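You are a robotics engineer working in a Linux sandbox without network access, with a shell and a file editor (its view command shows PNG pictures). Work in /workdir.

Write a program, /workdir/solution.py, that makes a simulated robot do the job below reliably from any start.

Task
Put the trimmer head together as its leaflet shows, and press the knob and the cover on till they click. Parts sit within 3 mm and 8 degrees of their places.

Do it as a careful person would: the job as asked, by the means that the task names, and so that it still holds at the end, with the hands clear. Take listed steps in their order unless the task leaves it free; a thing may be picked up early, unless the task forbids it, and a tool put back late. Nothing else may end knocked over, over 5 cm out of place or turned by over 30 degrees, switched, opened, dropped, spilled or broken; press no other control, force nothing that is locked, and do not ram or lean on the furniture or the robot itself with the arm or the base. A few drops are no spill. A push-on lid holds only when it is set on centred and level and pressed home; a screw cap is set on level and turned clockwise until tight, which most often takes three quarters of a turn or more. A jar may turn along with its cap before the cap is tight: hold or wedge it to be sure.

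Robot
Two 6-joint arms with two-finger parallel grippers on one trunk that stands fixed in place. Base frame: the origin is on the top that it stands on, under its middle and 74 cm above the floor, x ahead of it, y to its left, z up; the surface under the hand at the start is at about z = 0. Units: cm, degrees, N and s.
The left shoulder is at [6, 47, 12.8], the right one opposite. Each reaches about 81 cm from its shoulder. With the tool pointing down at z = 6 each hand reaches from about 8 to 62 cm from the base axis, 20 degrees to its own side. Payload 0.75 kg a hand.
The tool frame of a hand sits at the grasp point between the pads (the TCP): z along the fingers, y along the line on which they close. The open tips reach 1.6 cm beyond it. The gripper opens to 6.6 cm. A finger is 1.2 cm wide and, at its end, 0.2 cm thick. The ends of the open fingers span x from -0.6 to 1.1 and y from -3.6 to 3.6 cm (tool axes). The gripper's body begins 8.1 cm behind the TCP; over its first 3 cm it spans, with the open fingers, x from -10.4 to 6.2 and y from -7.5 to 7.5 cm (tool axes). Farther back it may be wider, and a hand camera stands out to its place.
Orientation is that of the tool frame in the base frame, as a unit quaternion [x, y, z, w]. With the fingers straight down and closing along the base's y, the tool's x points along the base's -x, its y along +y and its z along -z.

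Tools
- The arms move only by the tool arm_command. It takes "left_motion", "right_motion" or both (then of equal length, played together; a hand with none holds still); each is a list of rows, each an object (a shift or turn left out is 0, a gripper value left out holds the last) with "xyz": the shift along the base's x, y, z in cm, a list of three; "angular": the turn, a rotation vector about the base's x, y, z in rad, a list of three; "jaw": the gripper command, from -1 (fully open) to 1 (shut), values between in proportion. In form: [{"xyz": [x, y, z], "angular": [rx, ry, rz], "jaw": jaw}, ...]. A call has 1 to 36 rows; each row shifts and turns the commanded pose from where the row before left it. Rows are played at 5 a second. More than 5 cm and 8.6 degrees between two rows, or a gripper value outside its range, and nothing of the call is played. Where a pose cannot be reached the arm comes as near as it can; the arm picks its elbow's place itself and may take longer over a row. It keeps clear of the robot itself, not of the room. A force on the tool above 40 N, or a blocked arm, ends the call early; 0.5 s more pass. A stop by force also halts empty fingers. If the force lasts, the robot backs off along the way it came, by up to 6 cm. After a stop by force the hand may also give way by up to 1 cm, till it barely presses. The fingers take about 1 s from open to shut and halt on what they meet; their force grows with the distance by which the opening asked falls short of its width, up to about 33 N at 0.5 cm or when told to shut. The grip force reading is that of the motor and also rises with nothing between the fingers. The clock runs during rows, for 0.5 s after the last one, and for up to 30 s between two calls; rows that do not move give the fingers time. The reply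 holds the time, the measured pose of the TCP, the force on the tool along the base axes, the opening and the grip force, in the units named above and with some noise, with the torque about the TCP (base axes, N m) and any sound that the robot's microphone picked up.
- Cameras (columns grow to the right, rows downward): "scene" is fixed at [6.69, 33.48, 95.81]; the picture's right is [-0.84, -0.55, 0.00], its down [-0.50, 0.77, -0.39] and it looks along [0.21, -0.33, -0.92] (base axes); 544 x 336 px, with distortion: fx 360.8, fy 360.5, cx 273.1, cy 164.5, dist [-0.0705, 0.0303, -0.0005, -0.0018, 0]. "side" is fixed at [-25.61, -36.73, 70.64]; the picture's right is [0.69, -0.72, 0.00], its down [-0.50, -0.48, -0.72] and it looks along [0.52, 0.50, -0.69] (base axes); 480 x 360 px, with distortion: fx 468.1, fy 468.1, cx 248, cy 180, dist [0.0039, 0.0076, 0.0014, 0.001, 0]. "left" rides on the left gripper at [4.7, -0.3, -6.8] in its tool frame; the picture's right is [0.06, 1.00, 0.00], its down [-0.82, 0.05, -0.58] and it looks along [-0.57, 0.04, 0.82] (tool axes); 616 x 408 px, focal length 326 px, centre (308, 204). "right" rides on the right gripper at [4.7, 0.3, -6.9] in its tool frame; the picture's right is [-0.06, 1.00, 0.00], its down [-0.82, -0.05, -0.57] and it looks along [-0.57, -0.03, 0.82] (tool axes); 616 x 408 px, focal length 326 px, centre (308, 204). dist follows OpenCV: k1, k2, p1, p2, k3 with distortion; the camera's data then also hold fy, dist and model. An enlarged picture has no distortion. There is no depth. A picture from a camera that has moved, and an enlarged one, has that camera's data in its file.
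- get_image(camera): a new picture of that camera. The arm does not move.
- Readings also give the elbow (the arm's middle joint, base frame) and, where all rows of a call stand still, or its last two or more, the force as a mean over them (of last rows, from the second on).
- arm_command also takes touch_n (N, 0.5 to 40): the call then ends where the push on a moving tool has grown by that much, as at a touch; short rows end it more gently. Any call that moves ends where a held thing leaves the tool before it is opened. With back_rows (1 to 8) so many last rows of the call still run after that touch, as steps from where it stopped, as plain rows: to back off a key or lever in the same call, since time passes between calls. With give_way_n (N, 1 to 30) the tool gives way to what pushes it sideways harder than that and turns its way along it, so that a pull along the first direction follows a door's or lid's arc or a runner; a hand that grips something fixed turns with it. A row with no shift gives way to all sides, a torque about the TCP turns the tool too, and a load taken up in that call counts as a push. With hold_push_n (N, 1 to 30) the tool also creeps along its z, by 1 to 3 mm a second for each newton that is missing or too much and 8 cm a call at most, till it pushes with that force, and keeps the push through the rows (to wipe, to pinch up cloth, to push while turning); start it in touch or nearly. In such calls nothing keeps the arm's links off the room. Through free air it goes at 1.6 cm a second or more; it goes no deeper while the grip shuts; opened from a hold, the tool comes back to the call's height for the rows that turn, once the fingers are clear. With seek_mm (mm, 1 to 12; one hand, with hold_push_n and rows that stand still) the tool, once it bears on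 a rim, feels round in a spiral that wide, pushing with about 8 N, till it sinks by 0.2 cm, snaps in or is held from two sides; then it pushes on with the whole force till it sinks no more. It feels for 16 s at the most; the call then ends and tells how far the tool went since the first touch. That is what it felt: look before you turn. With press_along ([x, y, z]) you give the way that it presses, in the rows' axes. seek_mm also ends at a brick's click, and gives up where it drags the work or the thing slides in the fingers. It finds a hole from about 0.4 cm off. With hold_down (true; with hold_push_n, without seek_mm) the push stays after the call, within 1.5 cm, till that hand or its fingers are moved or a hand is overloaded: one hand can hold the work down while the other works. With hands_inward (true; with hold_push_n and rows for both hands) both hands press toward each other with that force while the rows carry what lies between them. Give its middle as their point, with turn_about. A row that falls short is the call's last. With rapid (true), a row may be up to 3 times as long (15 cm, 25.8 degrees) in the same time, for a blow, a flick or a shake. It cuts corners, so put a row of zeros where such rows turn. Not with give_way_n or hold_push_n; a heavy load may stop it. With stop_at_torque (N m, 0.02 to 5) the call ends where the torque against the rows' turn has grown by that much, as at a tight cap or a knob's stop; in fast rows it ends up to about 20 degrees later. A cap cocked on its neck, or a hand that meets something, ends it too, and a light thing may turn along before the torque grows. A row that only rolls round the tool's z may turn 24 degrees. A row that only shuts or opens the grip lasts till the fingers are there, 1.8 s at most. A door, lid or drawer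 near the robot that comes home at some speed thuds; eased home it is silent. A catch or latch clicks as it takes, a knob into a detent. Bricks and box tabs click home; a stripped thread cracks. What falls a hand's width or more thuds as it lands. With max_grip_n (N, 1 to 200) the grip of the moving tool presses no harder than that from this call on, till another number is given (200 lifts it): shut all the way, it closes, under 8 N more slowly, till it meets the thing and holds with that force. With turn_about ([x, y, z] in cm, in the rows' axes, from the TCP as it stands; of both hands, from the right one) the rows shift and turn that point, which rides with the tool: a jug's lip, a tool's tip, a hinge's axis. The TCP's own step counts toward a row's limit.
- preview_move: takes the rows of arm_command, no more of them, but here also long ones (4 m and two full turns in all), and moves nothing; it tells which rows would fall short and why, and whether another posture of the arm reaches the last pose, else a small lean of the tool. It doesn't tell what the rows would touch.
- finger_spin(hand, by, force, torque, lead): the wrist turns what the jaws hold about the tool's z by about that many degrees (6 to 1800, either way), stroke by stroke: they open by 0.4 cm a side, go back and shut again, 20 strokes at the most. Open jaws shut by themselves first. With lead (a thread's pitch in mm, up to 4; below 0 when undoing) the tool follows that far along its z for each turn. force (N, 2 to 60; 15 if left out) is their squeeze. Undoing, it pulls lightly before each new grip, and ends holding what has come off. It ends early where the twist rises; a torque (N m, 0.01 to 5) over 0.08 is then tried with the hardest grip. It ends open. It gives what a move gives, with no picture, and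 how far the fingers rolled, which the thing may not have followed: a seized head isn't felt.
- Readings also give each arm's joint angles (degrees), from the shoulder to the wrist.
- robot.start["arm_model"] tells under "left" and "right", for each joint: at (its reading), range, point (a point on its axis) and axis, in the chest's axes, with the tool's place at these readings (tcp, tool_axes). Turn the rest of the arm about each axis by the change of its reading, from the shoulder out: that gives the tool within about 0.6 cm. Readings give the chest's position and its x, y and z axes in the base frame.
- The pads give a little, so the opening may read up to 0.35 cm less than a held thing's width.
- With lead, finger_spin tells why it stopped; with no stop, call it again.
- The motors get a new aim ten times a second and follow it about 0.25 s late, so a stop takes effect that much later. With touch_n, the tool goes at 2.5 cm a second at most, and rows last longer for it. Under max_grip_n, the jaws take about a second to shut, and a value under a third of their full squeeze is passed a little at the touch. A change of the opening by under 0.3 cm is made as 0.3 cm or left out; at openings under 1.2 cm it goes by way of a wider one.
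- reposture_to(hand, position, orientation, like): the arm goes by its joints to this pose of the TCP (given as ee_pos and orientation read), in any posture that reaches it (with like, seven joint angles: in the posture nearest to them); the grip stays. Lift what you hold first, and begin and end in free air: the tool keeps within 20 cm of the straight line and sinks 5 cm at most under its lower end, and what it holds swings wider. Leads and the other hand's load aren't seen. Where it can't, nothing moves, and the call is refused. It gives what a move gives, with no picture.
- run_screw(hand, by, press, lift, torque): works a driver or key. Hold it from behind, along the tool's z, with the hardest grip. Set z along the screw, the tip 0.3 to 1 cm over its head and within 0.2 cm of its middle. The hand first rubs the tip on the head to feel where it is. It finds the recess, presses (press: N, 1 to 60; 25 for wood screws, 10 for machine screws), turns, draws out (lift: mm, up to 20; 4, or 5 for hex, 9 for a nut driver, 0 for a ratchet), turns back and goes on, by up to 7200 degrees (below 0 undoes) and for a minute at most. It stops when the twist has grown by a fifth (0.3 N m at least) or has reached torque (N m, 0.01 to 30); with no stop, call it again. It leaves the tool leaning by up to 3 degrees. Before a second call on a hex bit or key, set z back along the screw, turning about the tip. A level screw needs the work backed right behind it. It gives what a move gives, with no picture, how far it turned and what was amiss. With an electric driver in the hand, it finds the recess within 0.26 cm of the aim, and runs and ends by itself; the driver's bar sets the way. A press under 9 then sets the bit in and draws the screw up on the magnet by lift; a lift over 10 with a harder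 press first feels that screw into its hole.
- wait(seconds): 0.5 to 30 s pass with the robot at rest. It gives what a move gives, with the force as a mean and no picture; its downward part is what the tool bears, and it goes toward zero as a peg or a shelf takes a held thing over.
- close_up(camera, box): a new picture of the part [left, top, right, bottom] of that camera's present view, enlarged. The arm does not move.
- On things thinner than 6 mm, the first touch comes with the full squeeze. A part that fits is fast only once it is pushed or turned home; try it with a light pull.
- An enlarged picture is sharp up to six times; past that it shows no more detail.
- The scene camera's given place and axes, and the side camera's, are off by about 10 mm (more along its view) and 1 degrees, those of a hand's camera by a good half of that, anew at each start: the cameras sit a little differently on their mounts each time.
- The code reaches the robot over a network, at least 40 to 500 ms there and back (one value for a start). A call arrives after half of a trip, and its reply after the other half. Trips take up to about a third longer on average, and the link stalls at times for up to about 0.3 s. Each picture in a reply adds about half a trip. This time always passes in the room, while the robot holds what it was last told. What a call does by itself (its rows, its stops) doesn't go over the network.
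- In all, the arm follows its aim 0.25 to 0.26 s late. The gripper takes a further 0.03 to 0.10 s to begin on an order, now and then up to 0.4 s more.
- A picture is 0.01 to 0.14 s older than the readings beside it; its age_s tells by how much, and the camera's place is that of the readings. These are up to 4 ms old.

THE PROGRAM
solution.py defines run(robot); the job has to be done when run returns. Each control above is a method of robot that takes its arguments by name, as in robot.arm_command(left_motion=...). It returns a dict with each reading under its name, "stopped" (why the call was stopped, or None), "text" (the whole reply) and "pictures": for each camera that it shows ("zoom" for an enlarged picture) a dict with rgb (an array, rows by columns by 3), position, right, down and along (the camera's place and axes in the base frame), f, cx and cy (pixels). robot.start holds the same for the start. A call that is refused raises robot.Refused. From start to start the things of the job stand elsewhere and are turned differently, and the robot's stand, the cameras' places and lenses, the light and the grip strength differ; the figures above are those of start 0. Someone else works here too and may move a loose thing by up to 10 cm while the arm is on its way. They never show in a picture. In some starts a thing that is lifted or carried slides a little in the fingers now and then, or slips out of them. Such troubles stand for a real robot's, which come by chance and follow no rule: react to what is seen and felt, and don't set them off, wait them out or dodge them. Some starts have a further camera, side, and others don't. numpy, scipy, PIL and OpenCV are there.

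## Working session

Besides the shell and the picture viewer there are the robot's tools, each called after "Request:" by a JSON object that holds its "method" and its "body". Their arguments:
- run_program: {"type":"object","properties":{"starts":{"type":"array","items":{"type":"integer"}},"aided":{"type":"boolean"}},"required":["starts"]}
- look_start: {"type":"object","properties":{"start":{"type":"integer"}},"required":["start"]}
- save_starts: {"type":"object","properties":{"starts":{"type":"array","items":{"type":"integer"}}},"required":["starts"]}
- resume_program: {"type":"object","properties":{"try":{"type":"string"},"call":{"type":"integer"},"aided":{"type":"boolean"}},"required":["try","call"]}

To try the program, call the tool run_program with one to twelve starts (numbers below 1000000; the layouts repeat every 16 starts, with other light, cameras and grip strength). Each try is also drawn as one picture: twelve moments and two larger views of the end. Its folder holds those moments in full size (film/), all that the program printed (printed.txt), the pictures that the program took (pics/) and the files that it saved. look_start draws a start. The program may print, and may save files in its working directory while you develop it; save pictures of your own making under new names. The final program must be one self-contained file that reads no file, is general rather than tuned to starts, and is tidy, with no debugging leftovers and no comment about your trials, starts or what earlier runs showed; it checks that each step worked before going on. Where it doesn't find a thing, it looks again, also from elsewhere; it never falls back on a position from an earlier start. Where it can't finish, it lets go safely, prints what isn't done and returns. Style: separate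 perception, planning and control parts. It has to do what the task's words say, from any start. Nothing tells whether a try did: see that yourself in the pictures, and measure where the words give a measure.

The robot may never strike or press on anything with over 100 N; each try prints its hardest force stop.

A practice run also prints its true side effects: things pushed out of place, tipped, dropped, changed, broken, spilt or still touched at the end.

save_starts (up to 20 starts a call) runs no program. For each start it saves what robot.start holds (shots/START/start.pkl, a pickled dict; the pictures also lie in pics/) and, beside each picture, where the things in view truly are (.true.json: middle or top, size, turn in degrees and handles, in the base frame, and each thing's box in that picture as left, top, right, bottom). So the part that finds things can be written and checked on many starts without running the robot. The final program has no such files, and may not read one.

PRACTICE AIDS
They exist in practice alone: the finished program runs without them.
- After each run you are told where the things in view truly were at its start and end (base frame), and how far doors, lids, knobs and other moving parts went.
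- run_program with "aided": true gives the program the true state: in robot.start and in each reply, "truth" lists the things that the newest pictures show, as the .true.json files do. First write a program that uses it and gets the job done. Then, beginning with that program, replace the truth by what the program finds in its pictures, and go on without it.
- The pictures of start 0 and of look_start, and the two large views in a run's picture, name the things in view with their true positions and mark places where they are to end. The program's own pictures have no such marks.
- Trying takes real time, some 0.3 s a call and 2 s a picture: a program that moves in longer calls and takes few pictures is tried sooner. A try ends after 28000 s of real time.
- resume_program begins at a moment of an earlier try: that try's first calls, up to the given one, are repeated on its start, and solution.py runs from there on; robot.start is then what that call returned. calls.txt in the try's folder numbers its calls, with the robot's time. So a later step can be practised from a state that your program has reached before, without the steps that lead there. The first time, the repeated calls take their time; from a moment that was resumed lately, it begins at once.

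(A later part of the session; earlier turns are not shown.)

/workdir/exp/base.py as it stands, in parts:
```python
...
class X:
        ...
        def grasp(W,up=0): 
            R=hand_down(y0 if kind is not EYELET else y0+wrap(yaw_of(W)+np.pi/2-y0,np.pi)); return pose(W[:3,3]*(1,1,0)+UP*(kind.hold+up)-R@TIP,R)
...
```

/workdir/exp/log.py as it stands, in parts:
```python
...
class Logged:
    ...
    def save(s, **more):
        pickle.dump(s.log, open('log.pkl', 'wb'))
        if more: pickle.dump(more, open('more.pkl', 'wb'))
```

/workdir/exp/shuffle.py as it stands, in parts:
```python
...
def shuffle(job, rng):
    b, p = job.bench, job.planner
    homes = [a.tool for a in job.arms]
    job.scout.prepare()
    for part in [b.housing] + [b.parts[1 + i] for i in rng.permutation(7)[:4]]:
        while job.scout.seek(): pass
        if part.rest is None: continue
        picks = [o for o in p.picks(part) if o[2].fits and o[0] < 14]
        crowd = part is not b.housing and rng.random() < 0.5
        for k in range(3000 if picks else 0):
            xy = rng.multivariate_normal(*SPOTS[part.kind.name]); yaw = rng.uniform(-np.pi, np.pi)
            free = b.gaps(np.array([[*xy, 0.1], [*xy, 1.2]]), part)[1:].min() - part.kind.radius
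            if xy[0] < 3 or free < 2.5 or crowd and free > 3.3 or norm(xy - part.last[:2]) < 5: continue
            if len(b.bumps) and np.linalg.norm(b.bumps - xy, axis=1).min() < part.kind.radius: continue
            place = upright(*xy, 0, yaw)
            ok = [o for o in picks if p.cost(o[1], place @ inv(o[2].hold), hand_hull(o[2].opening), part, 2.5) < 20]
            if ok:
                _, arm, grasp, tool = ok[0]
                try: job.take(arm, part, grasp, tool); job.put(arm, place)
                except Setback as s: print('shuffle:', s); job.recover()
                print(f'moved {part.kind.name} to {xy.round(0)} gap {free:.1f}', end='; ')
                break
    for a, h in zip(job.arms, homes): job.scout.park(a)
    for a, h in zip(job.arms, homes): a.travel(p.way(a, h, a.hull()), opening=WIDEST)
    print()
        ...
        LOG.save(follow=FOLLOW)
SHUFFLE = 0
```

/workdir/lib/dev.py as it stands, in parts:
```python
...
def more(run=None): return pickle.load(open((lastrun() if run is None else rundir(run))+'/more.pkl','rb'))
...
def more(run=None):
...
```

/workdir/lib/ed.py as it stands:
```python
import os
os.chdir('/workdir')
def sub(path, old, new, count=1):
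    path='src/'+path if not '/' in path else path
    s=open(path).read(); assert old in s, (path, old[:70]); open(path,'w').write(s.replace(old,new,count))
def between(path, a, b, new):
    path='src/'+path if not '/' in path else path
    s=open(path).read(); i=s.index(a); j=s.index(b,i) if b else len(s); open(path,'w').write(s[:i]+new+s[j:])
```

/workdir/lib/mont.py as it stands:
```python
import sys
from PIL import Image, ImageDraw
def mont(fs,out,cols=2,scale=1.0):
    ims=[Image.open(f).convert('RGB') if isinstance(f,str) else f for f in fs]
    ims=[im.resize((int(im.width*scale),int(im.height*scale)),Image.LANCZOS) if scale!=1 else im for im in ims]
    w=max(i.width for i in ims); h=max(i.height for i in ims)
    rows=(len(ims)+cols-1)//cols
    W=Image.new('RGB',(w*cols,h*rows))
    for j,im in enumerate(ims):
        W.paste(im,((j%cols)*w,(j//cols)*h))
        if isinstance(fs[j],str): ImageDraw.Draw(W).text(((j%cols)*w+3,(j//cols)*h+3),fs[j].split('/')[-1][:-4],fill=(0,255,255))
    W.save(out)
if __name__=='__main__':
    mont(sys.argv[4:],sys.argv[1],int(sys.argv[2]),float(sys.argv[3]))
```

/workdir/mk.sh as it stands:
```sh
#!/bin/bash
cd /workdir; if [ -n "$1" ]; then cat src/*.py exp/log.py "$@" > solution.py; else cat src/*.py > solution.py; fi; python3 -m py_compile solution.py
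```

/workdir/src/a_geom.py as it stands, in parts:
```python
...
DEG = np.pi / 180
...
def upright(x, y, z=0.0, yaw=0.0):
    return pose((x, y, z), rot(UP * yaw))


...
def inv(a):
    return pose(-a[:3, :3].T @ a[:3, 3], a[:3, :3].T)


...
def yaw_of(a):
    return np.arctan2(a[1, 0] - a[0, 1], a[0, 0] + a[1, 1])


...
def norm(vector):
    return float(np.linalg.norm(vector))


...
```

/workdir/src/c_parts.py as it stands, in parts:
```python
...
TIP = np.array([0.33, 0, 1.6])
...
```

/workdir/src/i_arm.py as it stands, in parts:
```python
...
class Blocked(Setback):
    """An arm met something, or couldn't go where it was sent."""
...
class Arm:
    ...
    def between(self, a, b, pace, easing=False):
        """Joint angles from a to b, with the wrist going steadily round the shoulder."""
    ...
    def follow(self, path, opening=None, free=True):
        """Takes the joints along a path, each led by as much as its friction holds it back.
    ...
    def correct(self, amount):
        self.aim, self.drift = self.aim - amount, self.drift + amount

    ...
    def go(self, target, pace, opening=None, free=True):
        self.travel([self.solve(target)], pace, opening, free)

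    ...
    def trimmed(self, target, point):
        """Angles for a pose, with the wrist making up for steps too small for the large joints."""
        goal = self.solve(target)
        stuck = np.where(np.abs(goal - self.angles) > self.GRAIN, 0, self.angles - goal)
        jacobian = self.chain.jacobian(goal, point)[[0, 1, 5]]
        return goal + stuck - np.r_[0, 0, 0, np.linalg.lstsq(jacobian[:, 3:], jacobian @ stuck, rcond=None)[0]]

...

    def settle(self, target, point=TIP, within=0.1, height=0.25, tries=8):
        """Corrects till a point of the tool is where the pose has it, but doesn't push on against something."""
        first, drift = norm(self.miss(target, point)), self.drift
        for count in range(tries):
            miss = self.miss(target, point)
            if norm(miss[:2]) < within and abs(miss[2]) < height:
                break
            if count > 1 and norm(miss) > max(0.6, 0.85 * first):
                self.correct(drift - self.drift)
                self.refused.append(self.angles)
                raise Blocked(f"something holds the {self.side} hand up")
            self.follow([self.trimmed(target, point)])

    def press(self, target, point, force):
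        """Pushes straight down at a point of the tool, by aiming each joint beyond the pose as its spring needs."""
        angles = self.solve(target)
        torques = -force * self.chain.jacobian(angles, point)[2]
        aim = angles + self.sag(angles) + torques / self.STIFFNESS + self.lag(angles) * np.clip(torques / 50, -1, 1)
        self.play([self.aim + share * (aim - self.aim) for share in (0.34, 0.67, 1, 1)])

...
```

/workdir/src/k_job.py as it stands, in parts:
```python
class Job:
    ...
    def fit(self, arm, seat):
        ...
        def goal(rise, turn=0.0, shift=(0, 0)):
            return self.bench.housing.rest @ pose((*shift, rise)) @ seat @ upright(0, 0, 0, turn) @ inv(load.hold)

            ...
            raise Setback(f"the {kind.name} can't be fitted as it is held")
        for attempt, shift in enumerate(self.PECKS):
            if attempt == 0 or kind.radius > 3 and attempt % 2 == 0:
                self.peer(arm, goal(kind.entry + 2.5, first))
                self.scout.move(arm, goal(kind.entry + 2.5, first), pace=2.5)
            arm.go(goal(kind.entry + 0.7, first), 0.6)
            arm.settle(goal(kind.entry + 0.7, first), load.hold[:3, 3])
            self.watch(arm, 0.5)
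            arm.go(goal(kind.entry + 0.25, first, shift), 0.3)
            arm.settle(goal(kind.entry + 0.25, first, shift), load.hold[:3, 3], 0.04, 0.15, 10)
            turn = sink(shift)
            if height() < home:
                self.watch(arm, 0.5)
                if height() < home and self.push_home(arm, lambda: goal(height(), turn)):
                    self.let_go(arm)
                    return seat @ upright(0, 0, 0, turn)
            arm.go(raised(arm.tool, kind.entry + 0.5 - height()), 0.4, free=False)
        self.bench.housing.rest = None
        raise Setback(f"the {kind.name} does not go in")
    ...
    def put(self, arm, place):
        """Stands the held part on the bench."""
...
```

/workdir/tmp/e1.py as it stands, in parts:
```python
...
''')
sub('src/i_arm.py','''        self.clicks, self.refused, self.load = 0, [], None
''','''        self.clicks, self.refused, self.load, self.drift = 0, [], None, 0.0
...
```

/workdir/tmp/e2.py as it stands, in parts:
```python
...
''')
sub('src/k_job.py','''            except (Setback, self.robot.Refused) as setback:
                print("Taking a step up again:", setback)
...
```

```bash
cd /workdir && grep -n "SETBACK" -B10 -A6 runs/037_start161/notes.txt | cut -c1-170 | head -40; grep "housing TRAC\|^\[[0-9]*\] FIT\|TAKE" runs/037_start129/notes.txt | cut -c1-110 | tail -42
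```

```text
397-[379]   find#140 r housing TRAC 0.85 n337 at [42.09 -2.98  0.01] yaw 47.0 d [ 0.02 -0.02  0.01] [ 0.  -0.  -0.1]
398-[380]     r 5r tip [42.14 -2.97  6.84] w4.3 [-1.1, -1.6, -0.3]  part [42.14 -2.98  5.77] t0.2 y-28.0 
399-[381]     r 3r tip [42.15 -2.89  6.87] w4.3 [2.7, 4.4, -0.1]  part [42.15 -2.89  5.79] t0.4 y-27.8 
400-[382]     r 3r tip [42.17 -2.9   6.76] w4.3 [2.8, 4.3, -1.4]  part [42.17 -2.9   5.69] t0.5 y-27.9 
401-[383]     r 3r tip [42.05 -3.01  6.77] w4.3 [-5.4, -6.2, -2.7]  part [42.05 -3.02  5.7 ] t0.2 y-28.0 
402-[384]     r 3r tip [42.06 -2.99  6.81] w4.3 [-2.2, -3.2, -1.7]  part [42.06 -3.    5.73] t0.3 y-28.3 
403-[385]     r 3r tip [41.99 -2.97  6.88] w4.3 [-6.8, -8.4, -3.4]  part [41.98 -2.98  5.8 ] t0.3 y-27.8 
404-[386]     r 3r tip [42.14 -2.92  6.88] w4.3 [-1.3, -1.4, -2.5]  part [42.14 -2.92  5.81] t0.3 y-28.1 
405-[387]     r 3r tip [42.09 -3.08  6.89] w4.3 [-5.8, -8.9, -2.5]  part [42.09 -3.09  5.82] t0.1 y-28.0 
406-[388]     r 3r tip [42.2  -2.84  7.34] w4.3 [-2.6, -3.4, -0.2]  part [42.2  -2.84  6.27] t0.5 y-27.8 
407:[388] SETBACK something holds the right hand up
408-[388] RECOVER cpu 105
409-[389]     l 6r tip [27.48 46.96 26.47] w6.6 [1.3, 0.9, -0.1]  
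410-[390]     r 6r tip [42.21 -2.82  7.34] w4.3 [-2.0, -2.5, -1.1]  part [42.22 -2.82  6.27] t0.5 y-27.8 
411-[391]     r 5r tip [42.22 -2.84  8.95] w4.3 [6.1, 7.2, -1.6]  part [42.22 -2.84  7.88] t0.8 y-27.9 
412-[391] PUT right  cpu 105
413-[392]     r 18r tip [ 18.7  -10.37   2.52] w4.3 [-0.3, 0.0, 1.6]  part [ 18.7  -10.38   1.45] t0.1 y0.3 
--
419-[397]     r 6r tip [ 18.64 -10.34   0.85] w5.7 [-0.1, 1.3, 4.3]  
420-[398]     r 7r tip [ 18.69 -10.38   3.91] w5.7 [-0.3, -1.1, -3.7]  
421-[399]     r 11r tip [ 17.59 -13.86  22.81] w6.6 [-2.2, -8.3, -4.5]  
422-[400] SCAN right cpu 106
423-[401]   find#143 r knob REST 0.82 n323 at [ 18.71 -10.35   0.04] yaw -0.0 d [-0.29  0.15  0.04] [ 0.1 -0.  -0. ]
424-[401] TAKE right knob   cpu 109
425-[402]     r 7r tip [ 18.86 -10.35  10.86] w6.6 [2.4, 1.5, 3.4]  
426-[404]   find#144 r knob TRAC 0.81 n307 at [ 18.72 -10.36   0.03] yaw -0.0 d [ 0.01 -0.01  0.03] [ 0.1 -0.  -0. ]
427-[405]     r 7r tip [ 18.79 -10.3    3.78] w6.6 [0.5, 2.3, 3.4]  
428-[407]   find#145 r knob TRAC 0.11 n339 at [ 18.75 -11.12   0.01] yaw -0.0 d [ 0.03 -0.76  0.01] [-0. -0. -0.]
429:[407] SETBACK the knob is not where it was
430-[407] RECOVER cpu 110
431-[408]     l 6r tip [27.48 46.96 26.48] w6.6 [0.5, 0.5, 0.4]  
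432-[409]     r 6r tip [ 18.76 -10.37   3.68] w6.6 [0.7, 2.0, 2.6]  
433-[410]     r 7r tip [ 18.7  -10.41   6.73] w6.6 [0.2, 0.7, -3.2]  
434-[411]     r 9r tip [ 17.42 -14.01  23.01] w6.6 [-1.8, -2.5, -4.8]  
435-[412] SCAN right cpu 110
[88] TAKE left eyelet   cpu 42
[102] FIT left  cpu 44
[105]   find#74 l housing TRAC 0.82 n319 at [42.62 -3.3   0.01] yaw 36.2 d [-0.03  0.04  0.01] [-0.   0.  -0.1
[110]   find#77 l housing TRAC 0.78 n285 at [42.61 -3.33  0.01] yaw 36.2 d [-0.   -0.02  0.01] [-0.1  0.   0. 
[121]   find#80 l housing TRAC 0.80 n223 at [42.65 -3.34  0.  ] yaw 36.2 d [ 0.04 -0.01  0.  ] [-0. -0.  0.]
[128]   find#81 l housing TRAC 0.83 n731 at [42.66 -3.34 -0.01] yaw 36.2 d [ 0.   -0.01 -0.01] [-0.  -0.1 -0. 
[129] TAKE left eyelet   cpu 50
[144] FIT left  cpu 51
[147]   find#89 l housing TRAC 0.82 n381 at [42.69 -3.35  0.  ] yaw 36.1 d [ 0.04 -0.01  0.  ] [-0.   0.  -0.1
[152]   find#92 l housing TRAC 0.78 n344 at [42.67 -3.36  0.01] yaw 36.0 d [-0.03 -0.01  0.01] [ 0. -0. -0.]
[165]   find#95 l housing TRAC 0.82 n276 at [42.59 -3.39  0.02] yaw 35.7 d [-0.07 -0.04  0.02] [ 0.   0.  -0.4
[172]   find#96 l housing TRAC 0.81 n705 at [42.65 -3.32 -0.03] yaw 36.0 d [ 0.05  0.08 -0.03] [ 0.1 -0.1  0.4
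[176] TAKE left hub   cpu 66
[200] TAKE right hub   cpu 75
[214] FIT right  cpu 76
[217]   find#113 r housing TRAC 0.83 n366 at [42.64 -3.41  0.02] yaw 36.0 d [-0.01 -0.1   0.02] [ 0.   0.  -0.
[222]   find#116 r housing TRAC 0.82 n409 at [42.64 -3.41  0.03] yaw 36.1 d [0.   0.   0.03] [0.  0.  0.1]
[244]   find#119 r housing TRAC 0.62 n474 at [42.62 -3.49  0.04] yaw 38.2 d [-0.02 -0.07  0.04] [0.  0.  2.1]
[251]   find#120 r housing TRAC 0.81 n895 at [42.66 -3.36 -0.01] yaw 48.0 d [ 0.05  0.13 -0.01] [0.  0.1 9.8]
[252] TAKE right spring   cpu 85
[267] FIT right  cpu 87
[270]   find#128 r housing TRAC 0.78 n418 at [42.66 -3.41  0.01] yaw 48.0 d [-0.01 -0.06  0.01] [0. 0. 0.]
[275]   find#131 r housing TRAC 0.82 n455 at [42.65 -3.42 -0.  ] yaw 47.9 d [-0.01 -0.01 -0.  ] [ 0.   0.  -0.
[283]   find#134 r housing TRAC 0.79 n541 at [42.7  -3.37  0.02] yaw 48.2 d [0.05 0.05 0.02] [0.  0.1 0.2]
[290]   find#135 r housing TRAC 0.80 n1083 at [42.59 -3.45  0.02] yaw 48.0 d [-0.11 -0.07  0.02] [-0.   0.2 -0
[291] TAKE left spool   cpu 97
[304] FIT left  cpu 99
[306]   find#143 l housing TRAC 0.82 n466 at [42.69 -3.41 -0.02] yaw 47.6 d [ 0.1   0.04 -0.02] [-0.   0.2 -0.
[311]   find#146 l housing TRAC 0.87 n90 at [42.57 -3.43 -0.  ] yaw 47.5 d [-0.12 -0.02 -0.  ] [-0.   0.  -0.1
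[322]   find#149 l housing TRAC 0.85 n310 at [42.77 -3.45  0.04] yaw 48.5 d [ 0.08 -0.05  0.04] [0.1 0.  0.9]
[329]   find#150 l housing TRAC 0.78 n1083 at [42.8  -3.48 -0.05] yaw 48.0 d [ 0.04 -0.03 -0.05] [ 0.   0.4 -0
[330] TAKE right knob   cpu 108
[344] FIT right  cpu 110
[348]   find#158 r housing TRAC 0.77 n308 at [42.8  -3.57  0.  ] yaw 48.4 d [-0.   -0.08  0.  ] [0.1 0.1 0.4]
[353]   find#161 r housing TRAC 0.78 n332 at [42.8  -3.56  0.03] yaw 48.4 d [-0.    0.    0.03] [0.1 0.2 0. ]
[363]   find#164 r housing TRAC 0.83 n347 at [42.77 -3.57  0.01] yaw 48.3 d [-0.03 -0.01  0.01] [ 0.1  0.1 -0.
[370] TAKE right cover   cpu 116
[380] FIT right  cpu 117
[382]   find#171 r housing TRAC 0.77 n164 at [42.85 -3.61 -0.03] yaw 49.4 d [ 0.09 -0.03 -0.03] [0.  0.1 1. ]
[387]   find#174 r housing TRAC 0.87 n123 at [42.86 -3.58  0.  ] yaw 49.0 d [0.   0.03 0.  ] [ 0.   0.  -0.3]
[405]   find#177 r housing TRAC 0.83 n98 at [42.91 -3.75  0.06] yaw 49.5 d [ 0.06 -0.15  0.06] [ 0.  -0.   0.1
```

```bash
cd /workdir && cat > tmp/fo.py <<'EOF'
import sys; sys.path.insert(0,'lib')
from dev import *
F=more(sys.argv[1])['follow']; L=pickle.load(open(f'runs/{sys.argv[1]}/log.pkl','rb'))
np.set_printoptions(precision=2)
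for f in F:
    if int(sys.argv[2])<=f['call']<=int(sys.argv[3]):
        print(f['call'],'goal',(f['goal']/DEG)[:3],'got-goal',(f['got']-f['goal'])/DEG,'aim-goal',((f['aim']-f['goal'])/DEG)[:3], L[f['call']-1]['r']['clock'])
for i in range(int(sys.argv[3])-2,int(sys.argv[3])): print(L[i]['kw'], L[i]['r']['text'][-400:])
EOF
python3 tmp/fo.py 037_start161 376 388
```

```text
376 goal [51.78 40.91 55.43] got-goal [-0.08 -0.1   0.    0.11 -0.13 -0.23] aim-goal [ 0.   -0.71 -0.23] 723.5
380 goal [51.75 41.02 56.1 ] got-goal [-0.03 -0.18 -0.05 -0.02  0.05  0.05] aim-goal [ 0.   -1.37 -0.25] 727.9
381 goal [51.72 40.83 56.04] got-goal [-0.02 -0.01 -0.    0.09 -0.27 -0.21] aim-goal [ 0.   -1.37 -0.55] 729.2
382 goal [51.7  40.83 56.04] got-goal [ 0.01 -0.02  0.24 -0.06 -0.55  0.  ] aim-goal [ 0.   -1.37 -0.55] 730.6
383 goal [51.71 40.81 56.28] got-goal [-0.03 -0.   -0.06  0.09  0.22 -0.03] aim-goal [ 0.   -1.37 -0.55] 732.0
384 goal [51.68 40.8  56.22] got-goal [-0.   -0.   -0.05  0.03  0.16  0.33] aim-goal [ 0.   -1.37 -0.55] 733.4
385 goal [51.68 40.8  56.17] got-goal [ 0.02 -0.02 -0.11  0.18  0.31 -0.12] aim-goal [ 0.   -1.37 -0.55] 734.8
386 goal [51.7  40.78 56.06] got-goal [-0.    0.05 -0.07 -0.01 -0.12  0.1 ] aim-goal [ 0.   -1.37 -0.55] 736.2
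387 goal [51.7  40.83 55.99] got-goal [-0.01 -0.02 -0.03 -0.15  0.28  0.01] aim-goal [ 0.   -1.37 -0.55] 737.6
388 goal [51.69 40.81 55.96] got-goal [ 0.01 -0.01 -0.79 -0.02  0.45 -0.18] aim-goal [ 0.   -1.37 -0.55] 739.0
{'right_motion': [{'xyz': [-0.00748334785827609, -0.008616705323269969, -0.014811157345377524], 'angular': [-0.0011751268212619145, 0.0009526305359934527, 0.0005873908481609418]}, {'xyz': [0.00015865705629636295, 0.00010085890590971758, 3.9298675972077035e-05], 'angular': [0.004226654060718799, 0.0033339895090058213, -0.02562048211733958]}, {'xyz': [-0.00015865705629636295, -0.00010085890590971758, -3.9298675972077035e-05], 'angular': [-0.004226654060724035, -0.003333989509005824, 0.02562048211733957]}]} 15, 0.085]
right_contact_force: [-5.8, -8.9, -2.5]
right_ft_torque: [0.12, 0.02, -0.12]
right_gripper_width: 4.3
right_gripper_force: 14.3
right_joint angles: [51.7, 40.8, 0.0, 56.0, -3.0, 73.9, 3.0]
right_elbow: [20.88, -28.09, 31.61]
right joints allow a turn about the tool's z of: [170.0, -170.0]
chest position: [-0.02, 0.0, 12.82]
chest axes: [[1.0, 0.0, 0.0], [0.0, 1.0, 0.0], [0.0, 0.0, 1.0]]
{'right_motion': [{'xyz': [0.006273273561248516, 0.03542450150873222, 0.03821963158640074], 'angular': [0.0023115682681834537, 2.5585524658740047e-05, 7.714936508641157e-05]}, {'xyz': [0.00015866818728227372, 0.000100846622292039, 3.928525757146417e-05], 'angular': [0.004217836102663061, 0.003344429934436424, -0.02562057457483694]}, {'xyz': [-0.00015866818728227372, -0.000100846622292039, -3.928525757146417e-05], 'angular': [-0.0042178361026699, -0.003344429934436461, 0.025620574574836918]}]} 8, 0.089]
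right_contact_force: [-2.6, -3.4, -0.2]
right_ft_torque: [-0.13, 0.02, -0.09]
right_gripper_width: 4.3
right_gripper_force: 14.1
right_joint angles: [51.7, 40.8, 0.0, 55.2, -2.8, 74.1, 2.8]
right_elbow: [20.88, -28.09, 31.61]
right joints allow a turn about the tool's z of: [170.0, -170.0]
chest position: [-0.02, 0.0, 12.82]
chest axes: [[1.0, 0.0, 0.0], [0.0, 1.0, 0.0], [0.0, 0.0, 1.0]]
```

```bash
cd /workdir && cat > tmp/e3.py <<'EOF'
import sys; sys.path.insert(0,'lib')
from ed import *
between('src/i_arm.py','    def settle(','    def press(','''    def settle(self, target, point=TIP, within=0.1, tries=8):
        """Corrects till a point of the tool is where the pose has it, but doesn't push on against something."""
        misses, drift = [], self.drift
        for _ in range(tries):
            miss = self.miss(target, point)
            if norm(miss[:2]) < within and abs(miss[2]) < 0.25:
                break
            misses.append(norm(miss))
            if len(misses) > 2 and min(misses) > max(0.6, 0.85 * misses[0]):
                self.correct(drift - self.drift)
                self.refused.append(self.angles)
                raise Blocked(f"something holds the {self.side} hand up")
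            self.follow([self.trimmed(target, point)])

''')
sub('src/k_job.py','''            arm.go(goal(kind.entry + 0.25, first, shift), 0.3)
            arm.settle(goal(kind.entry + 0.25, first, shift), load.hold[:3, 3], 0.04, 0.15, 10)
''','''            arm.go(goal(kind.entry + 0.3, first, shift), 0.3)
            arm.settle(goal(kind.entry + 0.3, first, shift), load.hold[:3, 3], 0.04, 10)
''')
sub('exp/shuffle.py','job.put(arm, place)','job.put(arm, place @ inv(grasp.hold) @ inv(arm.load.hold @ inv(arm.load.hold)) @ grasp.hold @ upright(0, 0, 0, yaw_of(inv(grasp.hold) @ arm.load.hold)))')
sub('exp/shuffle.py','SHUFFLE = 0','SHUFFLE = 1')
EOF
python3 tmp/e3.py; sed -i 's/job.put(arm, place @ inv(grasp.hold) @ inv(arm.load.hold @ inv(arm.load.hold)) @ grasp.hold @ upright/job.put(arm, place @ upright/' exp/shuffle.py; grep -n "job.put" exp/shuffle.py; sed -n '/def settle/,/def press/p' src/i_arm.py; ./mk.sh exp/dbg.py exp/shuffle.py
```

```text
23:                try: job.take(arm, part, grasp, tool); job.put(arm, place @ upright(0, 0, 0, yaw_of(inv(grasp.hold) @ arm.load.hold)))
    def settle(self, target, point=TIP, within=0.1, tries=8):
        """Corrects till a point of the tool is where the pose has it, but doesn't push on against something."""
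        misses, drift = [], self.drift
        for _ in range(tries):
            miss = self.miss(target, point)
            if norm(miss[:2]) < within and abs(miss[2]) < 0.25:
                break
            misses.append(norm(miss))
            if len(misses) > 2 and min(misses) > max(0.6, 0.85 * misses[0]):
                self.correct(drift - self.drift)
                self.refused.append(self.angles)
                raise Blocked(f"something holds the {self.side} hand up")
            self.follow([self.trimmed(target, point)])

    def press(self, target, point, force):
```

Request:
{"method": "run_program", "body": {"starts": [12,13,14,15,17,19,21,22,25,27,18,20], "aided": true}}

```text
start 12: the program ran to its end; ended at 1357 s after 691 calls; force stops 0; side effects: none; picture: runs/038_start12/film.png
truly, at the start (base frame, cm): trimmer head housing middle [34.1, 4.0, 1.9], turned -91.0 degrees; line eyelet middle [28.0, -10.7, 0.9], turned 64.0 degrees; line eyelet middle [18.0, 14.3, 0.9], turned -79.0 degrees; drive hub middle [14.3, 19.4, 1.1], turned 172.0 degrees; bump spring middle [32.1, -6.5, 1.3], turned -105.0 degrees; wound spool middle [24.2, 29.4, 2.2], turned 172.0 degrees; bump knob middle [11.5, -12.2, 1.4], turned 117.0 degrees; spool cover middle [50.2, -23.8, 1.3], turned -173.0 degrees; trimmer head leaflet middle [61.3, 8.5, 13.3], turned -72.0 degrees
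truly, at the end (base frame, cm): trimmer head housing middle [37.2, 17.7, 1.9], turned 177.0 degrees; line eyelet middle [42.0, 17.4, 2.9], turned 177.0 degrees; line eyelet middle [32.4, 18.0, 2.9], turned -3.0 degrees; wound spool middle [37.1, 17.7, 3.1], turned 168.0 degrees; bump knob middle [37.1, 17.7, 5.0], turned 97.0 degrees; spool cover middle [37.2, 17.7, 4.3], turned 177.0 degrees
moved housing to [38. 17.] gap 3.6; moved eyelet to [46.  8.] gap 3.1; moved spring to [ 33. -13.] gap 3.0; moved eyelet to [12. -5.] gap 3.6; moved hub to [24. 15.] gap 7.1; 
shuffled at call 222
The trimmer head is together.
calls 692 cpu 194

start 13: the program ran to its end; ended at 1246 s after 665 calls; force stops 0; side effects: none; picture: runs/038_start13/film.png
truly, at the start (base frame, cm): trimmer head housing middle [37.6, 20.0, 1.9], turned -102.0 degrees; line eyelet middle [33.4, 10.8, 0.9], turned 20.0 degrees; line eyelet middle [36.1, 31.2, 0.9], turned -166.0 degrees; drive hub middle [15.4, 6.7, 1.1], turned -111.0 degrees; bump spring middle [38.8, 4.3, 1.3], turned -152.0 degrees; wound spool middle [23.9, 34.2, 2.2], turned -144.0 degrees; bump knob middle [25.4, 23.5, 1.4], turned 90.0 degrees; spool cover middle [35.7, -7.6, 1.4], turned 91.0 degrees; trimmer head leaflet middle [63.0, 24.4, 13.3], turned -74.0 degrees
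truly, at the end (base frame, cm): trimmer head housing middle [18.5, -8.0, 1.9], turned 99.0 degrees; line eyelet middle [17.8, -3.2, 2.9], turned 99.0 degrees; line eyelet middle [19.3, -12.7, 2.9], turned 99.0 degrees; drive hub middle [18.4, -8.0, 1.5], turned -141.0 degrees; bump spring middle [18.5, -7.9, 3.1], turned -137.0 degrees; wound spool middle [18.4, -8.0, 3.1], turned 97.0 degrees; bump knob middle [18.4, -8.0, 5.0], turned 146.0 degrees; spool cover middle [18.5, -8.0, 4.3], turned -81.0 degrees
moved housing to [18. -9.] gap 7.0; moved cover to [ 48. -22.] gap 13.2; moved knob to [45. 30.] gap 2.6; moved eyelet to [46. 50.] gap 7.0; moved spool to [16. 23.] gap 10.8; 
shuffled at call 210
The trimmer head is together.
calls 666 cpu 192

start 14: the program ran to its end; ended at 2087 s after 907 calls; force stops 0; side effects: none; picture: runs/038_start14/film.png
truly, at the start (base frame, cm): trimmer head housing middle [32.8, -1.2, 1.9], turned 166.0 degrees; line eyelet middle [17.3, -8.9, 0.9], turned 27.0 degrees; line eyelet middle [40.7, 38.5, 0.9], turned -2.0 degrees; drive hub middle [17.9, 7.7, 1.1], turned -75.0 degrees; bump spring middle [30.8, 36.2, 1.3], turned -19.0 degrees; wound spool middle [37.1, 26.2, 2.2], turned 147.0 degrees; bump knob middle [29.4, 11.1, 1.4], turned 12.0 degrees; spool cover middle [26.9, -25.0, 1.5], turned -10.0 degrees
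truly, at the end (base frame, cm): trimmer head housing middle [35.9, -13.0, 2.5], turned 157.0 degrees; line eyelet middle [9.8, -1.2, 0.9], turned 78.0 degrees; line eyelet middle [28.8, -1.3, 0.9], turned 32.0 degrees; drive hub middle [17.9, 7.7, 1.1], turned -75.0 degrees; bump spring middle [30.8, 36.2, 1.3], turned -19.0 degrees; wound spool middle [38.4, 32.9, 2.2], turned 145.0 degrees; bump knob middle [26.2, -8.7, 1.4], turned -48.0 degrees; spool cover middle [26.9, -25.0, 1.5], turned -10.0 degrees
moved housing to [ 36. -13.] gap 4.5; shuffle: the spool is not where it was
moved spool to [43. 46.] gap 2.9; moved eyelet to [10. -2.] gap 3.3; moved knob to [26. -9.] gap 2.9; moved eyelet to [34. 42.] gap 4.8; 
shuffled at call 287
Giving up: the eyelet is nowhere to be seen
Not fitted: eyelet, eyelet, hub, spring, spool, knob, cover
calls 908 cpu 714

start 15: the program ran to its end; ended at 1144 s after 643 calls; force stops 0; side effects: none; picture: runs/038_start15/film.png
truly, at the start (base frame, cm): trimmer head housing middle [16.7, -9.3, 1.9], turned 174.0 degrees; line eyelet middle [34.2, -4.2, 0.9], turned 166.0 degrees; line eyelet middle [31.2, -10.5, 0.9], turned -176.0 degrees; drive hub middle [11.3, 21.3, 1.1], turned 9.0 degrees; bump spring middle [24.3, 24.9, 1.3], turned -109.0 degrees; wound spool middle [24.3, 14.0, 2.2], turned 24.0 degrees; bump knob middle [5.1, 11.6, 1.4], turned 139.0 degrees; spool cover middle [6.1, -28.8, 1.3], turned -95.0 degrees; trimmer head leaflet middle [53.1, 9.3, 13.3], turned -76.0 degrees
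truly, at the end (base frame, cm): trimmer head housing middle [13.8, 5.6, 1.9], turned 121.0 degrees; line eyelet middle [11.4, 9.8, 2.9], turned 121.0 degrees; line eyelet middle [16.3, 1.4, 2.9], turned 121.0 degrees; wound spool middle [13.9, 5.6, 3.1], turned -25.0 degrees; bump knob middle [13.9, 5.6, 5.0], turned 109.0 degrees; spool cover middle [13.8, 5.6, 4.3], turned -61.0 degrees
moved housing to [15.  6.] gap 3.0; moved spool to [24. 43.] gap 3.2; moved hub to [21. 22.] gap 2.8; moved eyelet to [28. -1.] gap 5.6; moved spring to [31. 11.] gap 9.0; 
shuffled at call 239
The trimmer head is together.
calls 644 cpu 167

start 17: the program ran to its end; ended at 1341 s after 660 calls; force stops 0; side effects: none; picture: runs/038_start17/film.png
truly, at the start (base frame, cm): trimmer head housing middle [42.6, -3.3, 1.9], turned -144.0 degrees; line eyelet middle [47.8, 16.3, 0.9], turned 1.0 degrees; line eyelet middle [44.0, 12.2, 0.9], turned 146.0 degrees; drive hub middle [26.5, 26.7, 1.1], turned -114.0 degrees; bump spring middle [26.5, 12.5, 1.3], turned -118.0 degrees; wound spool middle [14.9, 8.1, 2.2], turned -93.0 degrees; bump knob middle [18.8, -10.4, 1.4], turned 20.0 degrees; spool cover middle [43.9, -19.7, 1.3], turned -31.0 degrees; trimmer head leaflet middle [64.9, 3.4, 13.3], turned -86.0 degrees
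truly, at the end (base frame, cm): trimmer head housing middle [35.0, 18.0, 1.9], turned 153.0 degrees; line eyelet middle [39.3, 15.9, 2.9], turned 153.0 degrees; line eyelet middle [30.7, 20.3, 2.9], turned 153.0 degrees; wound spool middle [34.9, 18.0, 3.1], turned 111.0 degrees; bump knob middle [34.9, 18.0, 5.0], turned 97.0 degrees; spool cover middle [35.0, 18.0, 4.3], turned -26.0 degrees
moved housing to [35. 18.] gap 3.4; shuffle: the cover is not where it was
moved cover to [ 25. -21.] gap 4.9; moved eyelet to [38. 42.] gap 17.3; moved spool to [24. 36.] gap 4.5; moved spring to [27.  4.] gap 9.9; 
shuffled at call 183
The trimmer head is together.
calls 661 cpu 177

start 19: the program ran to its end; ended at 1125 s after 628 calls; force stops 0; side effects: none; picture: runs/038_start19/film.png
truly, at the start (base frame, cm): trimmer head housing middle [40.8, -4.6, 1.9], turned 178.0 degrees; line eyelet middle [22.6, -9.1, 0.9], turned 179.0 degrees; line eyelet middle [35.5, 4.9, 0.9], turned -107.0 degrees; drive hub middle [42.9, 27.3, 1.1], turned 147.0 degrees; bump spring middle [49.2, 6.8, 1.3], turned 96.0 degrees; wound spool middle [27.1, 17.8, 2.2], turned 86.0 degrees; bump knob middle [41.6, -42.2, 1.4], turned 139.0 degrees; spool cover middle [37.7, -19.3, 1.3], turned -138.0 degrees; trimmer head leaflet middle [62.8, -5.2, 13.3], turned -93.0 degrees
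truly, at the end (base frame, cm): trimmer head housing middle [27.5, 0.3, 1.9], turned -139.0 degrees; line eyelet middle [31.1, 3.4, 2.9], turned -139.0 degrees; line eyelet middle [23.9, -2.9, 2.9], turned -139.0 degrees; drive hub middle [27.5, 0.2, 1.5], turned 101.0 degrees; bump spring middle [27.5, 0.3, 3.1], turned 88.0 degrees; wound spool middle [27.5, 0.3, 3.1], turned 163.0 degrees; bump knob middle [27.5, 0.3, 5.0], turned -165.0 degrees; spool cover middle [27.5, 0.3, 4.3], turned -139.0 degrees
moved housing to [28. -0.] gap 3.1; moved eyelet to [32. 11.] gap 3.2; moved spool to [ 7. 15.] gap 6.3; moved cover to [ 29. -19.] gap 5.3; moved eyelet to [19. 17.] gap 7.0; 
shuffled at call 211
The trimmer head is together.
calls 629 cpu 163

start 21: the program ran to its end; ended at 1338 s after 763 calls; force stops 0; side effects: none; picture: runs/038_start21/film.png
truly, at the start (base frame, cm): trimmer head housing middle [24.9, -1.3, 1.9], turned -89.0 degrees; line eyelet middle [7.3, 33.9, 0.9], turned -162.0 degrees; line eyelet middle [20.6, 29.6, 0.9], turned 68.0 degrees; drive hub middle [14.8, 12.7, 1.1], turned -58.0 degrees; bump spring middle [22.6, 10.1, 1.3], turned -134.0 degrees; wound spool middle [31.2, 19.5, 2.2], turned -58.0 degrees; bump knob middle [8.6, -3.6, 1.4], turned -91.0 degrees; spool cover middle [28.1, -16.3, 1.3], turned 67.0 degrees; trimmer head leaflet middle [52.6, 9.1, 13.3], turned -95.0 degrees
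truly, at the end (base frame, cm): trimmer head housing middle [33.6, 32.4, 1.9], turned 69.0 degrees; line eyelet middle [31.9, 27.8, 2.9], turned 69.0 degrees; wound spool middle [33.6, 32.4, 3.1], turned -47.0 degrees; bump knob middle [33.6, 32.4, 5.0], turned 48.0 degrees; spool cover middle [33.6, 32.4, 4.3], turned 68.0 degrees
moved housing to [34. 32.] gap 3.6; moved eyelet to [19.  8.] gap 2.8; shuffle: the spool slipped out of the fingers
moved spool to [15. 26.] gap 5.5; moved spring to [ 35. -24.] gap 4.0; moved knob to [ 24. -26.] gap 3.0; 
shuffled at call 220
Taking a step up again: the eyelet is not in the fingers as it should be
Taking a step up again: the knob slipped out of the fingers
The trimmer head is together.
calls 764 cpu 218

start 22: the program ran to its end; ended at 1225 s after 614 calls; force stops 0; side effects: none; picture: runs/038_start22/film.png
truly, at the start (base frame, cm): trimmer head housing middle [32.0, 12.8, 1.9], turned 171.0 degrees; line eyelet middle [23.3, -0.7, 0.9], turned 109.0 degrees; line eyelet middle [15.4, 10.4, 0.9], turned -45.0 degrees; drive hub middle [10.6, -1.7, 1.1], turned 42.0 degrees; bump spring middle [10.0, 6.4, 1.3], turned 0.0 degrees; wound spool middle [23.3, 27.8, 2.2], turned 116.0 degrees; bump knob middle [30.0, 1.2, 1.4], turned -69.0 degrees; spool cover middle [27.0, -24.5, 1.6], turned -111.0 degrees; trimmer head leaflet middle [54.8, -5.5, 13.3], turned -94.0 degrees
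truly, at the end (base frame, cm): trimmer head housing middle [44.0, 26.4, 1.9], turned 97.0 degrees; line eyelet middle [44.6, 21.6, 2.9], turned -83.0 degrees; line eyelet middle [43.4, 31.2, 2.9], turned 98.0 degrees; drive hub middle [44.0, 26.3, 1.5], turned -23.0 degrees; bump spring middle [44.0, 26.3, 3.1], turned 119.0 degrees; wound spool middle [44.0, 26.4, 3.1], turned 152.0 degrees; bump knob middle [44.0, 26.4, 5.0], turned -33.0 degrees; spool cover middle [44.0, 26.4, 4.3], turned -83.0 degrees
moved housing to [45. 25.] gap 3.1; moved spring to [20. -4.] gap 3.0; moved eyelet to [10. 26.] gap 8.2; moved cover to [31. -9.] gap 2.5; moved hub to [20. 11.] gap 2.5; 
shuffled at call 217
The trimmer head is together.
calls 615 cpu 163

start 25: the program ran to its end; ended at 1507 s after 724 calls; force stops 0; side effects: none; picture: runs/038_start25/film.png
truly, at the start (base frame, cm): trimmer head housing middle [17.0, -6.2, 1.9], turned 37.0 degrees; line eyelet middle [24.6, 22.7, 0.9], turned 103.0 degrees; line eyelet middle [12.5, -17.2, 0.9], turned 162.0 degrees; drive hub middle [22.9, 4.6, 1.1], turned -99.0 degrees; bump spring middle [27.6, -21.3, 1.3], turned -51.0 degrees; wound spool middle [8.4, 17.8, 2.2], turned 153.0 degrees; bump knob middle [20.1, -18.1, 1.4], turned -174.0 degrees; spool cover middle [3.2, -29.9, 1.3], turned -131.0 degrees
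truly, at the end (base frame, cm): trimmer head housing middle [29.4, 15.3, 1.9], turned 174.0 degrees; line eyelet middle [34.3, 14.8, 2.9], turned 173.0 degrees; line eyelet middle [24.6, 15.9, 2.9], turned 174.0 degrees; wound spool middle [29.5, 15.4, 3.1], turned 132.0 degrees; bump knob middle [29.5, 15.4, 5.0], turned -165.0 degrees; spool cover middle [29.4, 15.3, 4.3], turned -6.0 degrees
moved housing to [29. 15.] gap 2.8; moved hub to [28.  1.] gap 7.6; moved spool to [20. 58.] gap 2.6; moved eyelet to [33.  2.] gap 3.0; moved spring to [ 35. -15.] gap 2.9; 
shuffled at call 222
The trimmer head is together.
calls 725 cpu 199

start 27: the program ran to its end; ended at 1208 s after 639 calls; force stops 0; side effects: none; picture: runs/038_start27/film.png
truly, at the start (base frame, cm): trimmer head housing middle [25.8, 6.9, 1.9], turned -32.0 degrees; line eyelet middle [11.1, 29.5, 0.9], turned -71.0 degrees; line eyelet middle [36.3, 27.4, 0.9], turned -91.0 degrees; drive hub middle [22.3, 31.0, 1.1], turned 158.0 degrees; bump spring middle [45.6, 0.4, 1.3], turned -55.0 degrees; wound spool middle [41.9, 43.9, 2.2], turned 6.0 degrees; bump knob middle [21.4, -10.1, 1.4], turned 153.0 degrees; spool cover middle [43.7, -18.0, 1.3], turned 83.0 degrees; trimmer head leaflet middle [67.4, 7.6, 13.3], turned -84.0 degrees
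truly, at the end (base frame, cm): trimmer head housing middle [41.7, 9.1, 1.9], turned -41.0 degrees; line eyelet middle [45.4, 6.0, 2.9], turned -41.0 degrees; line eyelet middle [38.0, 12.2, 2.9], turned 139.0 degrees; wound spool middle [41.7, 9.1, 3.1], turned 48.0 degrees; bump knob middle [41.7, 9.1, 5.0], turned -71.0 degrees; spool cover middle [41.7, 9.1, 4.3], turned -41.0 degrees
moved housing to [43.  8.] gap 3.0; moved spool to [15. 22.] gap 2.9; moved hub to [22. 26.] gap 2.7; moved cover to [ 18. -20.] gap 2.6; moved knob to [11.  1.] gap 2.6; 
shuffled at call 200
The trimmer head is together.
calls 640 cpu 166

start 18: the program ran to its end; ended at 1402 s after 635 calls; force stops 0; side effects: none; picture: runs/038_start18/film.png
truly, at the start (base frame, cm): trimmer head housing middle [27.5, 14.1, 1.9], turned 107.0 degrees; line eyelet middle [37.1, 15.0, 0.9], turned 150.0 degrees; line eyelet middle [17.0, 12.4, 0.9], turned 18.0 degrees; drive hub middle [9.1, 10.2, 1.1], turned 144.0 degrees; bump spring middle [39.3, 19.0, 1.3], turned 98.0 degrees; wound spool middle [24.4, 32.1, 2.2], turned -166.0 degrees; bump knob middle [11.5, -4.1, 1.4], turned 6.0 degrees; spool cover middle [36.9, -4.5, 1.3], turned 116.0 degrees; trimmer head leaflet middle [59.4, 15.7, 13.3], turned -96.0 degrees
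truly, at the end (base frame, cm): trimmer head housing middle [40.8, 34.1, 1.9], turned 135.0 degrees; line eyelet middle [37.4, 37.6, 2.9], turned -45.0 degrees; wound spool middle [40.7, 34.2, 3.1], turned 44.0 degrees; bump knob middle [40.7, 34.2, 5.0], turned 21.0 degrees; spool cover middle [40.8, 34.1, 4.3], turned 134.0 degrees
moved housing to [41. 34.] gap 3.9; moved eyelet to [44. 16.] gap 2.8; moved spool to [12. 24.] gap 7.4; moved spring to [23.  6.] gap 6.8; moved hub to [  4. -12.] gap 5.5; 
shuffled at call 196
The trimmer head is together.
calls 636 cpu 156

start 20: the program ran to its end; ended at 1201 s after 591 calls; force stops 0; side effects: none; picture: runs/038_start20/film.png
truly, at the start (base frame, cm): trimmer head housing middle [28.9, -2.7, 1.9], turned 167.0 degrees; line eyelet middle [38.9, 3.0, 0.9], turned 13.0 degrees; line eyelet middle [16.6, 0.7, 0.9], turned 161.0 degrees; drive hub middle [38.4, -2.6, 1.1], turned 50.0 degrees; bump spring middle [31.7, 19.2, 1.3], turned 47.0 degrees; wound spool middle [21.9, 33.1, 2.2], turned -98.0 degrees; bump knob middle [18.4, -18.6, 1.4], turned -133.0 degrees; spool cover middle [53.3, -20.0, 1.3], turned 67.0 degrees; trimmer head leaflet middle [65.7, 12.3, 13.3], turned -79.0 degrees
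truly, at the end (base frame, cm): trimmer head housing middle [28.4, -2.0, 1.9], turned 168.0 degrees; line eyelet middle [23.7, -1.0, 2.9], turned -12.0 degrees; line eyelet middle [33.2, -3.0, 2.9], turned 168.0 degrees; wound spool middle [28.4, -2.0, 3.1], turned -2.0 degrees; bump knob middle [28.4, -2.0, 5.0], turned -155.0 degrees; spool cover middle [28.4, -2.0, 4.3], turned 167.0 degrees
shuffle: the housing slipped out of the fingers
moved housing to [46. 13.] gap 2.8; moved cover to [ 20. -29.] gap 3.1; moved spool to [24. 20.] gap 2.8; moved hub to [35. 39.] gap 11.6; moved knob to [ 47. -13.] gap 10.1; 
shuffled at call 194
Taking a step up again: the cover slipped out of the fingers
The trimmer head is together.
calls 592 cpu 171
```

```bash
cd /workdir && python3 -c "
from PIL import Image
import glob
f=sorted(glob.glob('runs/038_start14/film/*.png')); print(f)
a=[Image.open(f[i]) for i in (0,3)]
im=Image.new('RGB',(1280,400)); im.paste(a[0],(0,0)); im.paste(a[1],(640,0)); im.save('tmp/m.png')"; grep -n "housing" runs/038_start14/notes.txt | cut -c1-130 | sed -n 11,50p; grep -n "SHUFFLED\|PREPARE\|CALIB\|SPOT" runs/038_start14/notes.txt | head -20
```

```text
['runs/038_start14/film/00_0s.png', 'runs/038_start14/film/01_41s.png', 'runs/038_start14/film/02_153s.png', 'runs/038_start14/film/03_241s.png', 'runs/038_start14/film/04_460s.png', 'runs/038_start14/film/05_623s.png', 'runs/038_start14/film/06_818s.png', 'runs/038_start14/film/07_964s.png', 'runs/038_start14/film/08_1275s.png', 'runs/038_start14/film/09_1548s.png', 'runs/038_start14/film/10_1884s.png', 'runs/038_start14/film/11_2087s.png']
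32:[50]   find#10 l housing UNKN 0.80 n625 at [32.91 -1.54 -0.01] yaw -14.0 d [ 0.01 -0.01 -0.01] [-0.  0.  0.]
262:[172] TAKE right housing   cpu 72
265:[176]   find#167 r housing TRAC 0.83 n481 at [33.21 -1.36  0.04] yaw -13.8 d [0.   0.01 0.04] [ 0.1  0.  -0.1]
268:[179]   find#168 r housing TRAC 0.81 n370 at [33.19 -1.36  0.04] yaw -13.8 d [-0.02  0.    0.04] [0.1 0.1 0. ]
270:[181]   find#169 r housing TRAC 0.78 n342 at [33.2  -1.36  0.04] yaw -13.8 d [ 0.01 -0.01  0.04] [ 0.1  0.1 -0. ]
272:[183]   find#170 r housing TRAC 0.82 n293 at [33.15 -1.31  0.05] yaw -14.2 d [-0.06  0.05  0.05] [ 0.1  0.1 -0.4]
276:[186]   find#171 r housing HELD 0.79 n297 at [ 36.27 -13.39   1.34] yaw -22.9 d [-0.01 -0.01  0.02] [-0.4 -0.1 -0.2]
277:[186]   find#172 r housing HELD 0.79 n297 at [ 36.27 -13.39   1.34] yaw -22.9 d [-0.01 -0.01  0.02] [-0.4 -0.1 -0.2]
285:[193]   find#173 r housing REST 0.47 n629 at [ 36.62 -13.1   -0.12] yaw -22.5 d [-0.38 -0.35 -0.12] [ -0.2   0.4 -22.5]
286:[193]   find#174 r housing PROP 0.82 n642 at [ 36.09 -13.17   0.6 ] yaw -22.9 d [-0.91 -0.42  0.2 ] [ -1.9   6.8 -22.9]
384:[298]   find#200 r housing UNKN 0.82 n526 at [ 34.51 -13.29   0.63] yaw -21.4 d [-0.99 -0.29  2.13] [ -1.9   9.5 -21.3]
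387:[300]   find#201 r housing UNKN 0.79 n421 at [ 35.13 -13.43   0.63] yaw -22.3 d [ 0.63 -0.14  2.13] [-0.1  9.6 -0.9]
389:[303]   find#202 r housing UNKN 0.23 n552 at [ 39.95 -14.68   0.09] yaw -28.5 d [-0.56 -1.8   0.09] [-3.8 -1.8 -8.3]
392:[306]   find#203 r housing UNKN 0.82 n532 at [ 42.4  -13.13  -0.4 ] yaw -23.3 d [-0.6  -0.13  1.1 ] [ -0.3   0.1 -23.3]
394:[309]   find#204 r housing UNKN 0.75 n419 at [ 41.2  -13.88  -2.  ] yaw -24.5 d [-1.2  -0.75 -0.5 ] [-1.5  1.  -1.2]
396:[313]   find#205 r housing UNKN 0.83 n630 at [ 39.89 -12.54   0.11] yaw -21.9 d [0.73 0.1  0.11] [-0.2  1.9 -0.3]
398:[317]   find#206 r housing UNKN 0.23 n589 at [ 37.66 -12.52  -0.49] yaw -23.3 d [-1.73 -0.02 -0.49] [-0.6 -3.4 -1.2]
401:[320]   find#207 r housing UNKN 0.82 n552 at [ 39.69 -12.71  -0.01] yaw -20.9 d [-0.81 -0.21  1.49] [ -0.4   1.2 -20.9]
403:[322]   find#208 r housing UNKN 0.78 n423 at [ 38.23 -12.92   0.75] yaw -20.2 d [-1.46 -0.21  2.25] [-0.3  1.5  0.6]
405:[326]   find#209 r housing UNKN 0.82 n637 at [ 37.38 -14.16   0.06] yaw -19.7 d [ 0.   -0.28  0.05] [-1.2  1.3  0. ]
407:[330]   find#210 r housing UNKN 0.82 n614 at [ 39.06 -13.58   0.24] yaw -20.5 d [1.56 0.6  0.24] [-0.3  1.6  0.1]
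409:[333]   find#211 r housing UNKN 0.83 n627 at [ 37.86 -13.51  -0.13] yaw -20.4 d [ 0.17  0.19 -0.14] [-0.1  1.4 -0.4]
413:[336]   find#212 l housing UNKN 0.81 n409 at [ 36.41 -12.38  -0.06] yaw -25.6 d [-1.36  1.09  1.44] [ 2.   4.3 -5.3]
415:[340]   find#213 l housing UNKN 0.82 n649 at [ 39.74 -14.75   0.84] yaw -25.6 d [ 1.41 -0.93  0.84] [-0.5  0.6  1.1]
417:[343]   find#214 l housing UNKN 0.81 n614 at [ 37.26 -12.69  -0.57] yaw -25.9 d [-0.6   0.83 -0.57] [3.  0.7 0.6]
419:[346]   find#215 l housing UNKN 0.83 n520 at [ 36.51 -14.36   0.35] yaw -27.0 d [-0.7  -0.37  0.35] [2.5 1.  0.4]
421:[349]   find#216 l housing UNKN 0.82 n589 at [ 36.67 -13.97   0.19] yaw -27.5 d [-0.09 -0.01  0.18] [ 1.2  1.5 -0.3]
1666:[717]   find#1263 r housing TRAC 0.81 n685 at [ 38.53 -13.66   0.02] yaw -23.5 d [-0.06 -0.05  0.02] [-0.1  0.8  0.1]
1981:[806]   find#1534 r housing TRAC 0.81 n677 at [ 38.49 -13.64   0.02] yaw -23.4 d [-0.04  0.02  0.02] [-0.1  0.8  0.1]
1:[1] PREPARE cpu 1
6:[7] SPOT_HOUSING cpu 3
10:[12] CALIBRATE right  cpu 5
21:[29] CALIBRATE left  cpu 9
375:[287] SHUFFLED
376:[287] PREPARE cpu 90
381:[293] SPOT_HOUSING cpu 93
385:[298] CALIBRATE right  cpu 94
390:[303] SPOT_HOUSING  cpu 97
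399:[317] SPOT_HOUSING  cpu 103
410:[333] CALIBRATE left  cpu 108
```

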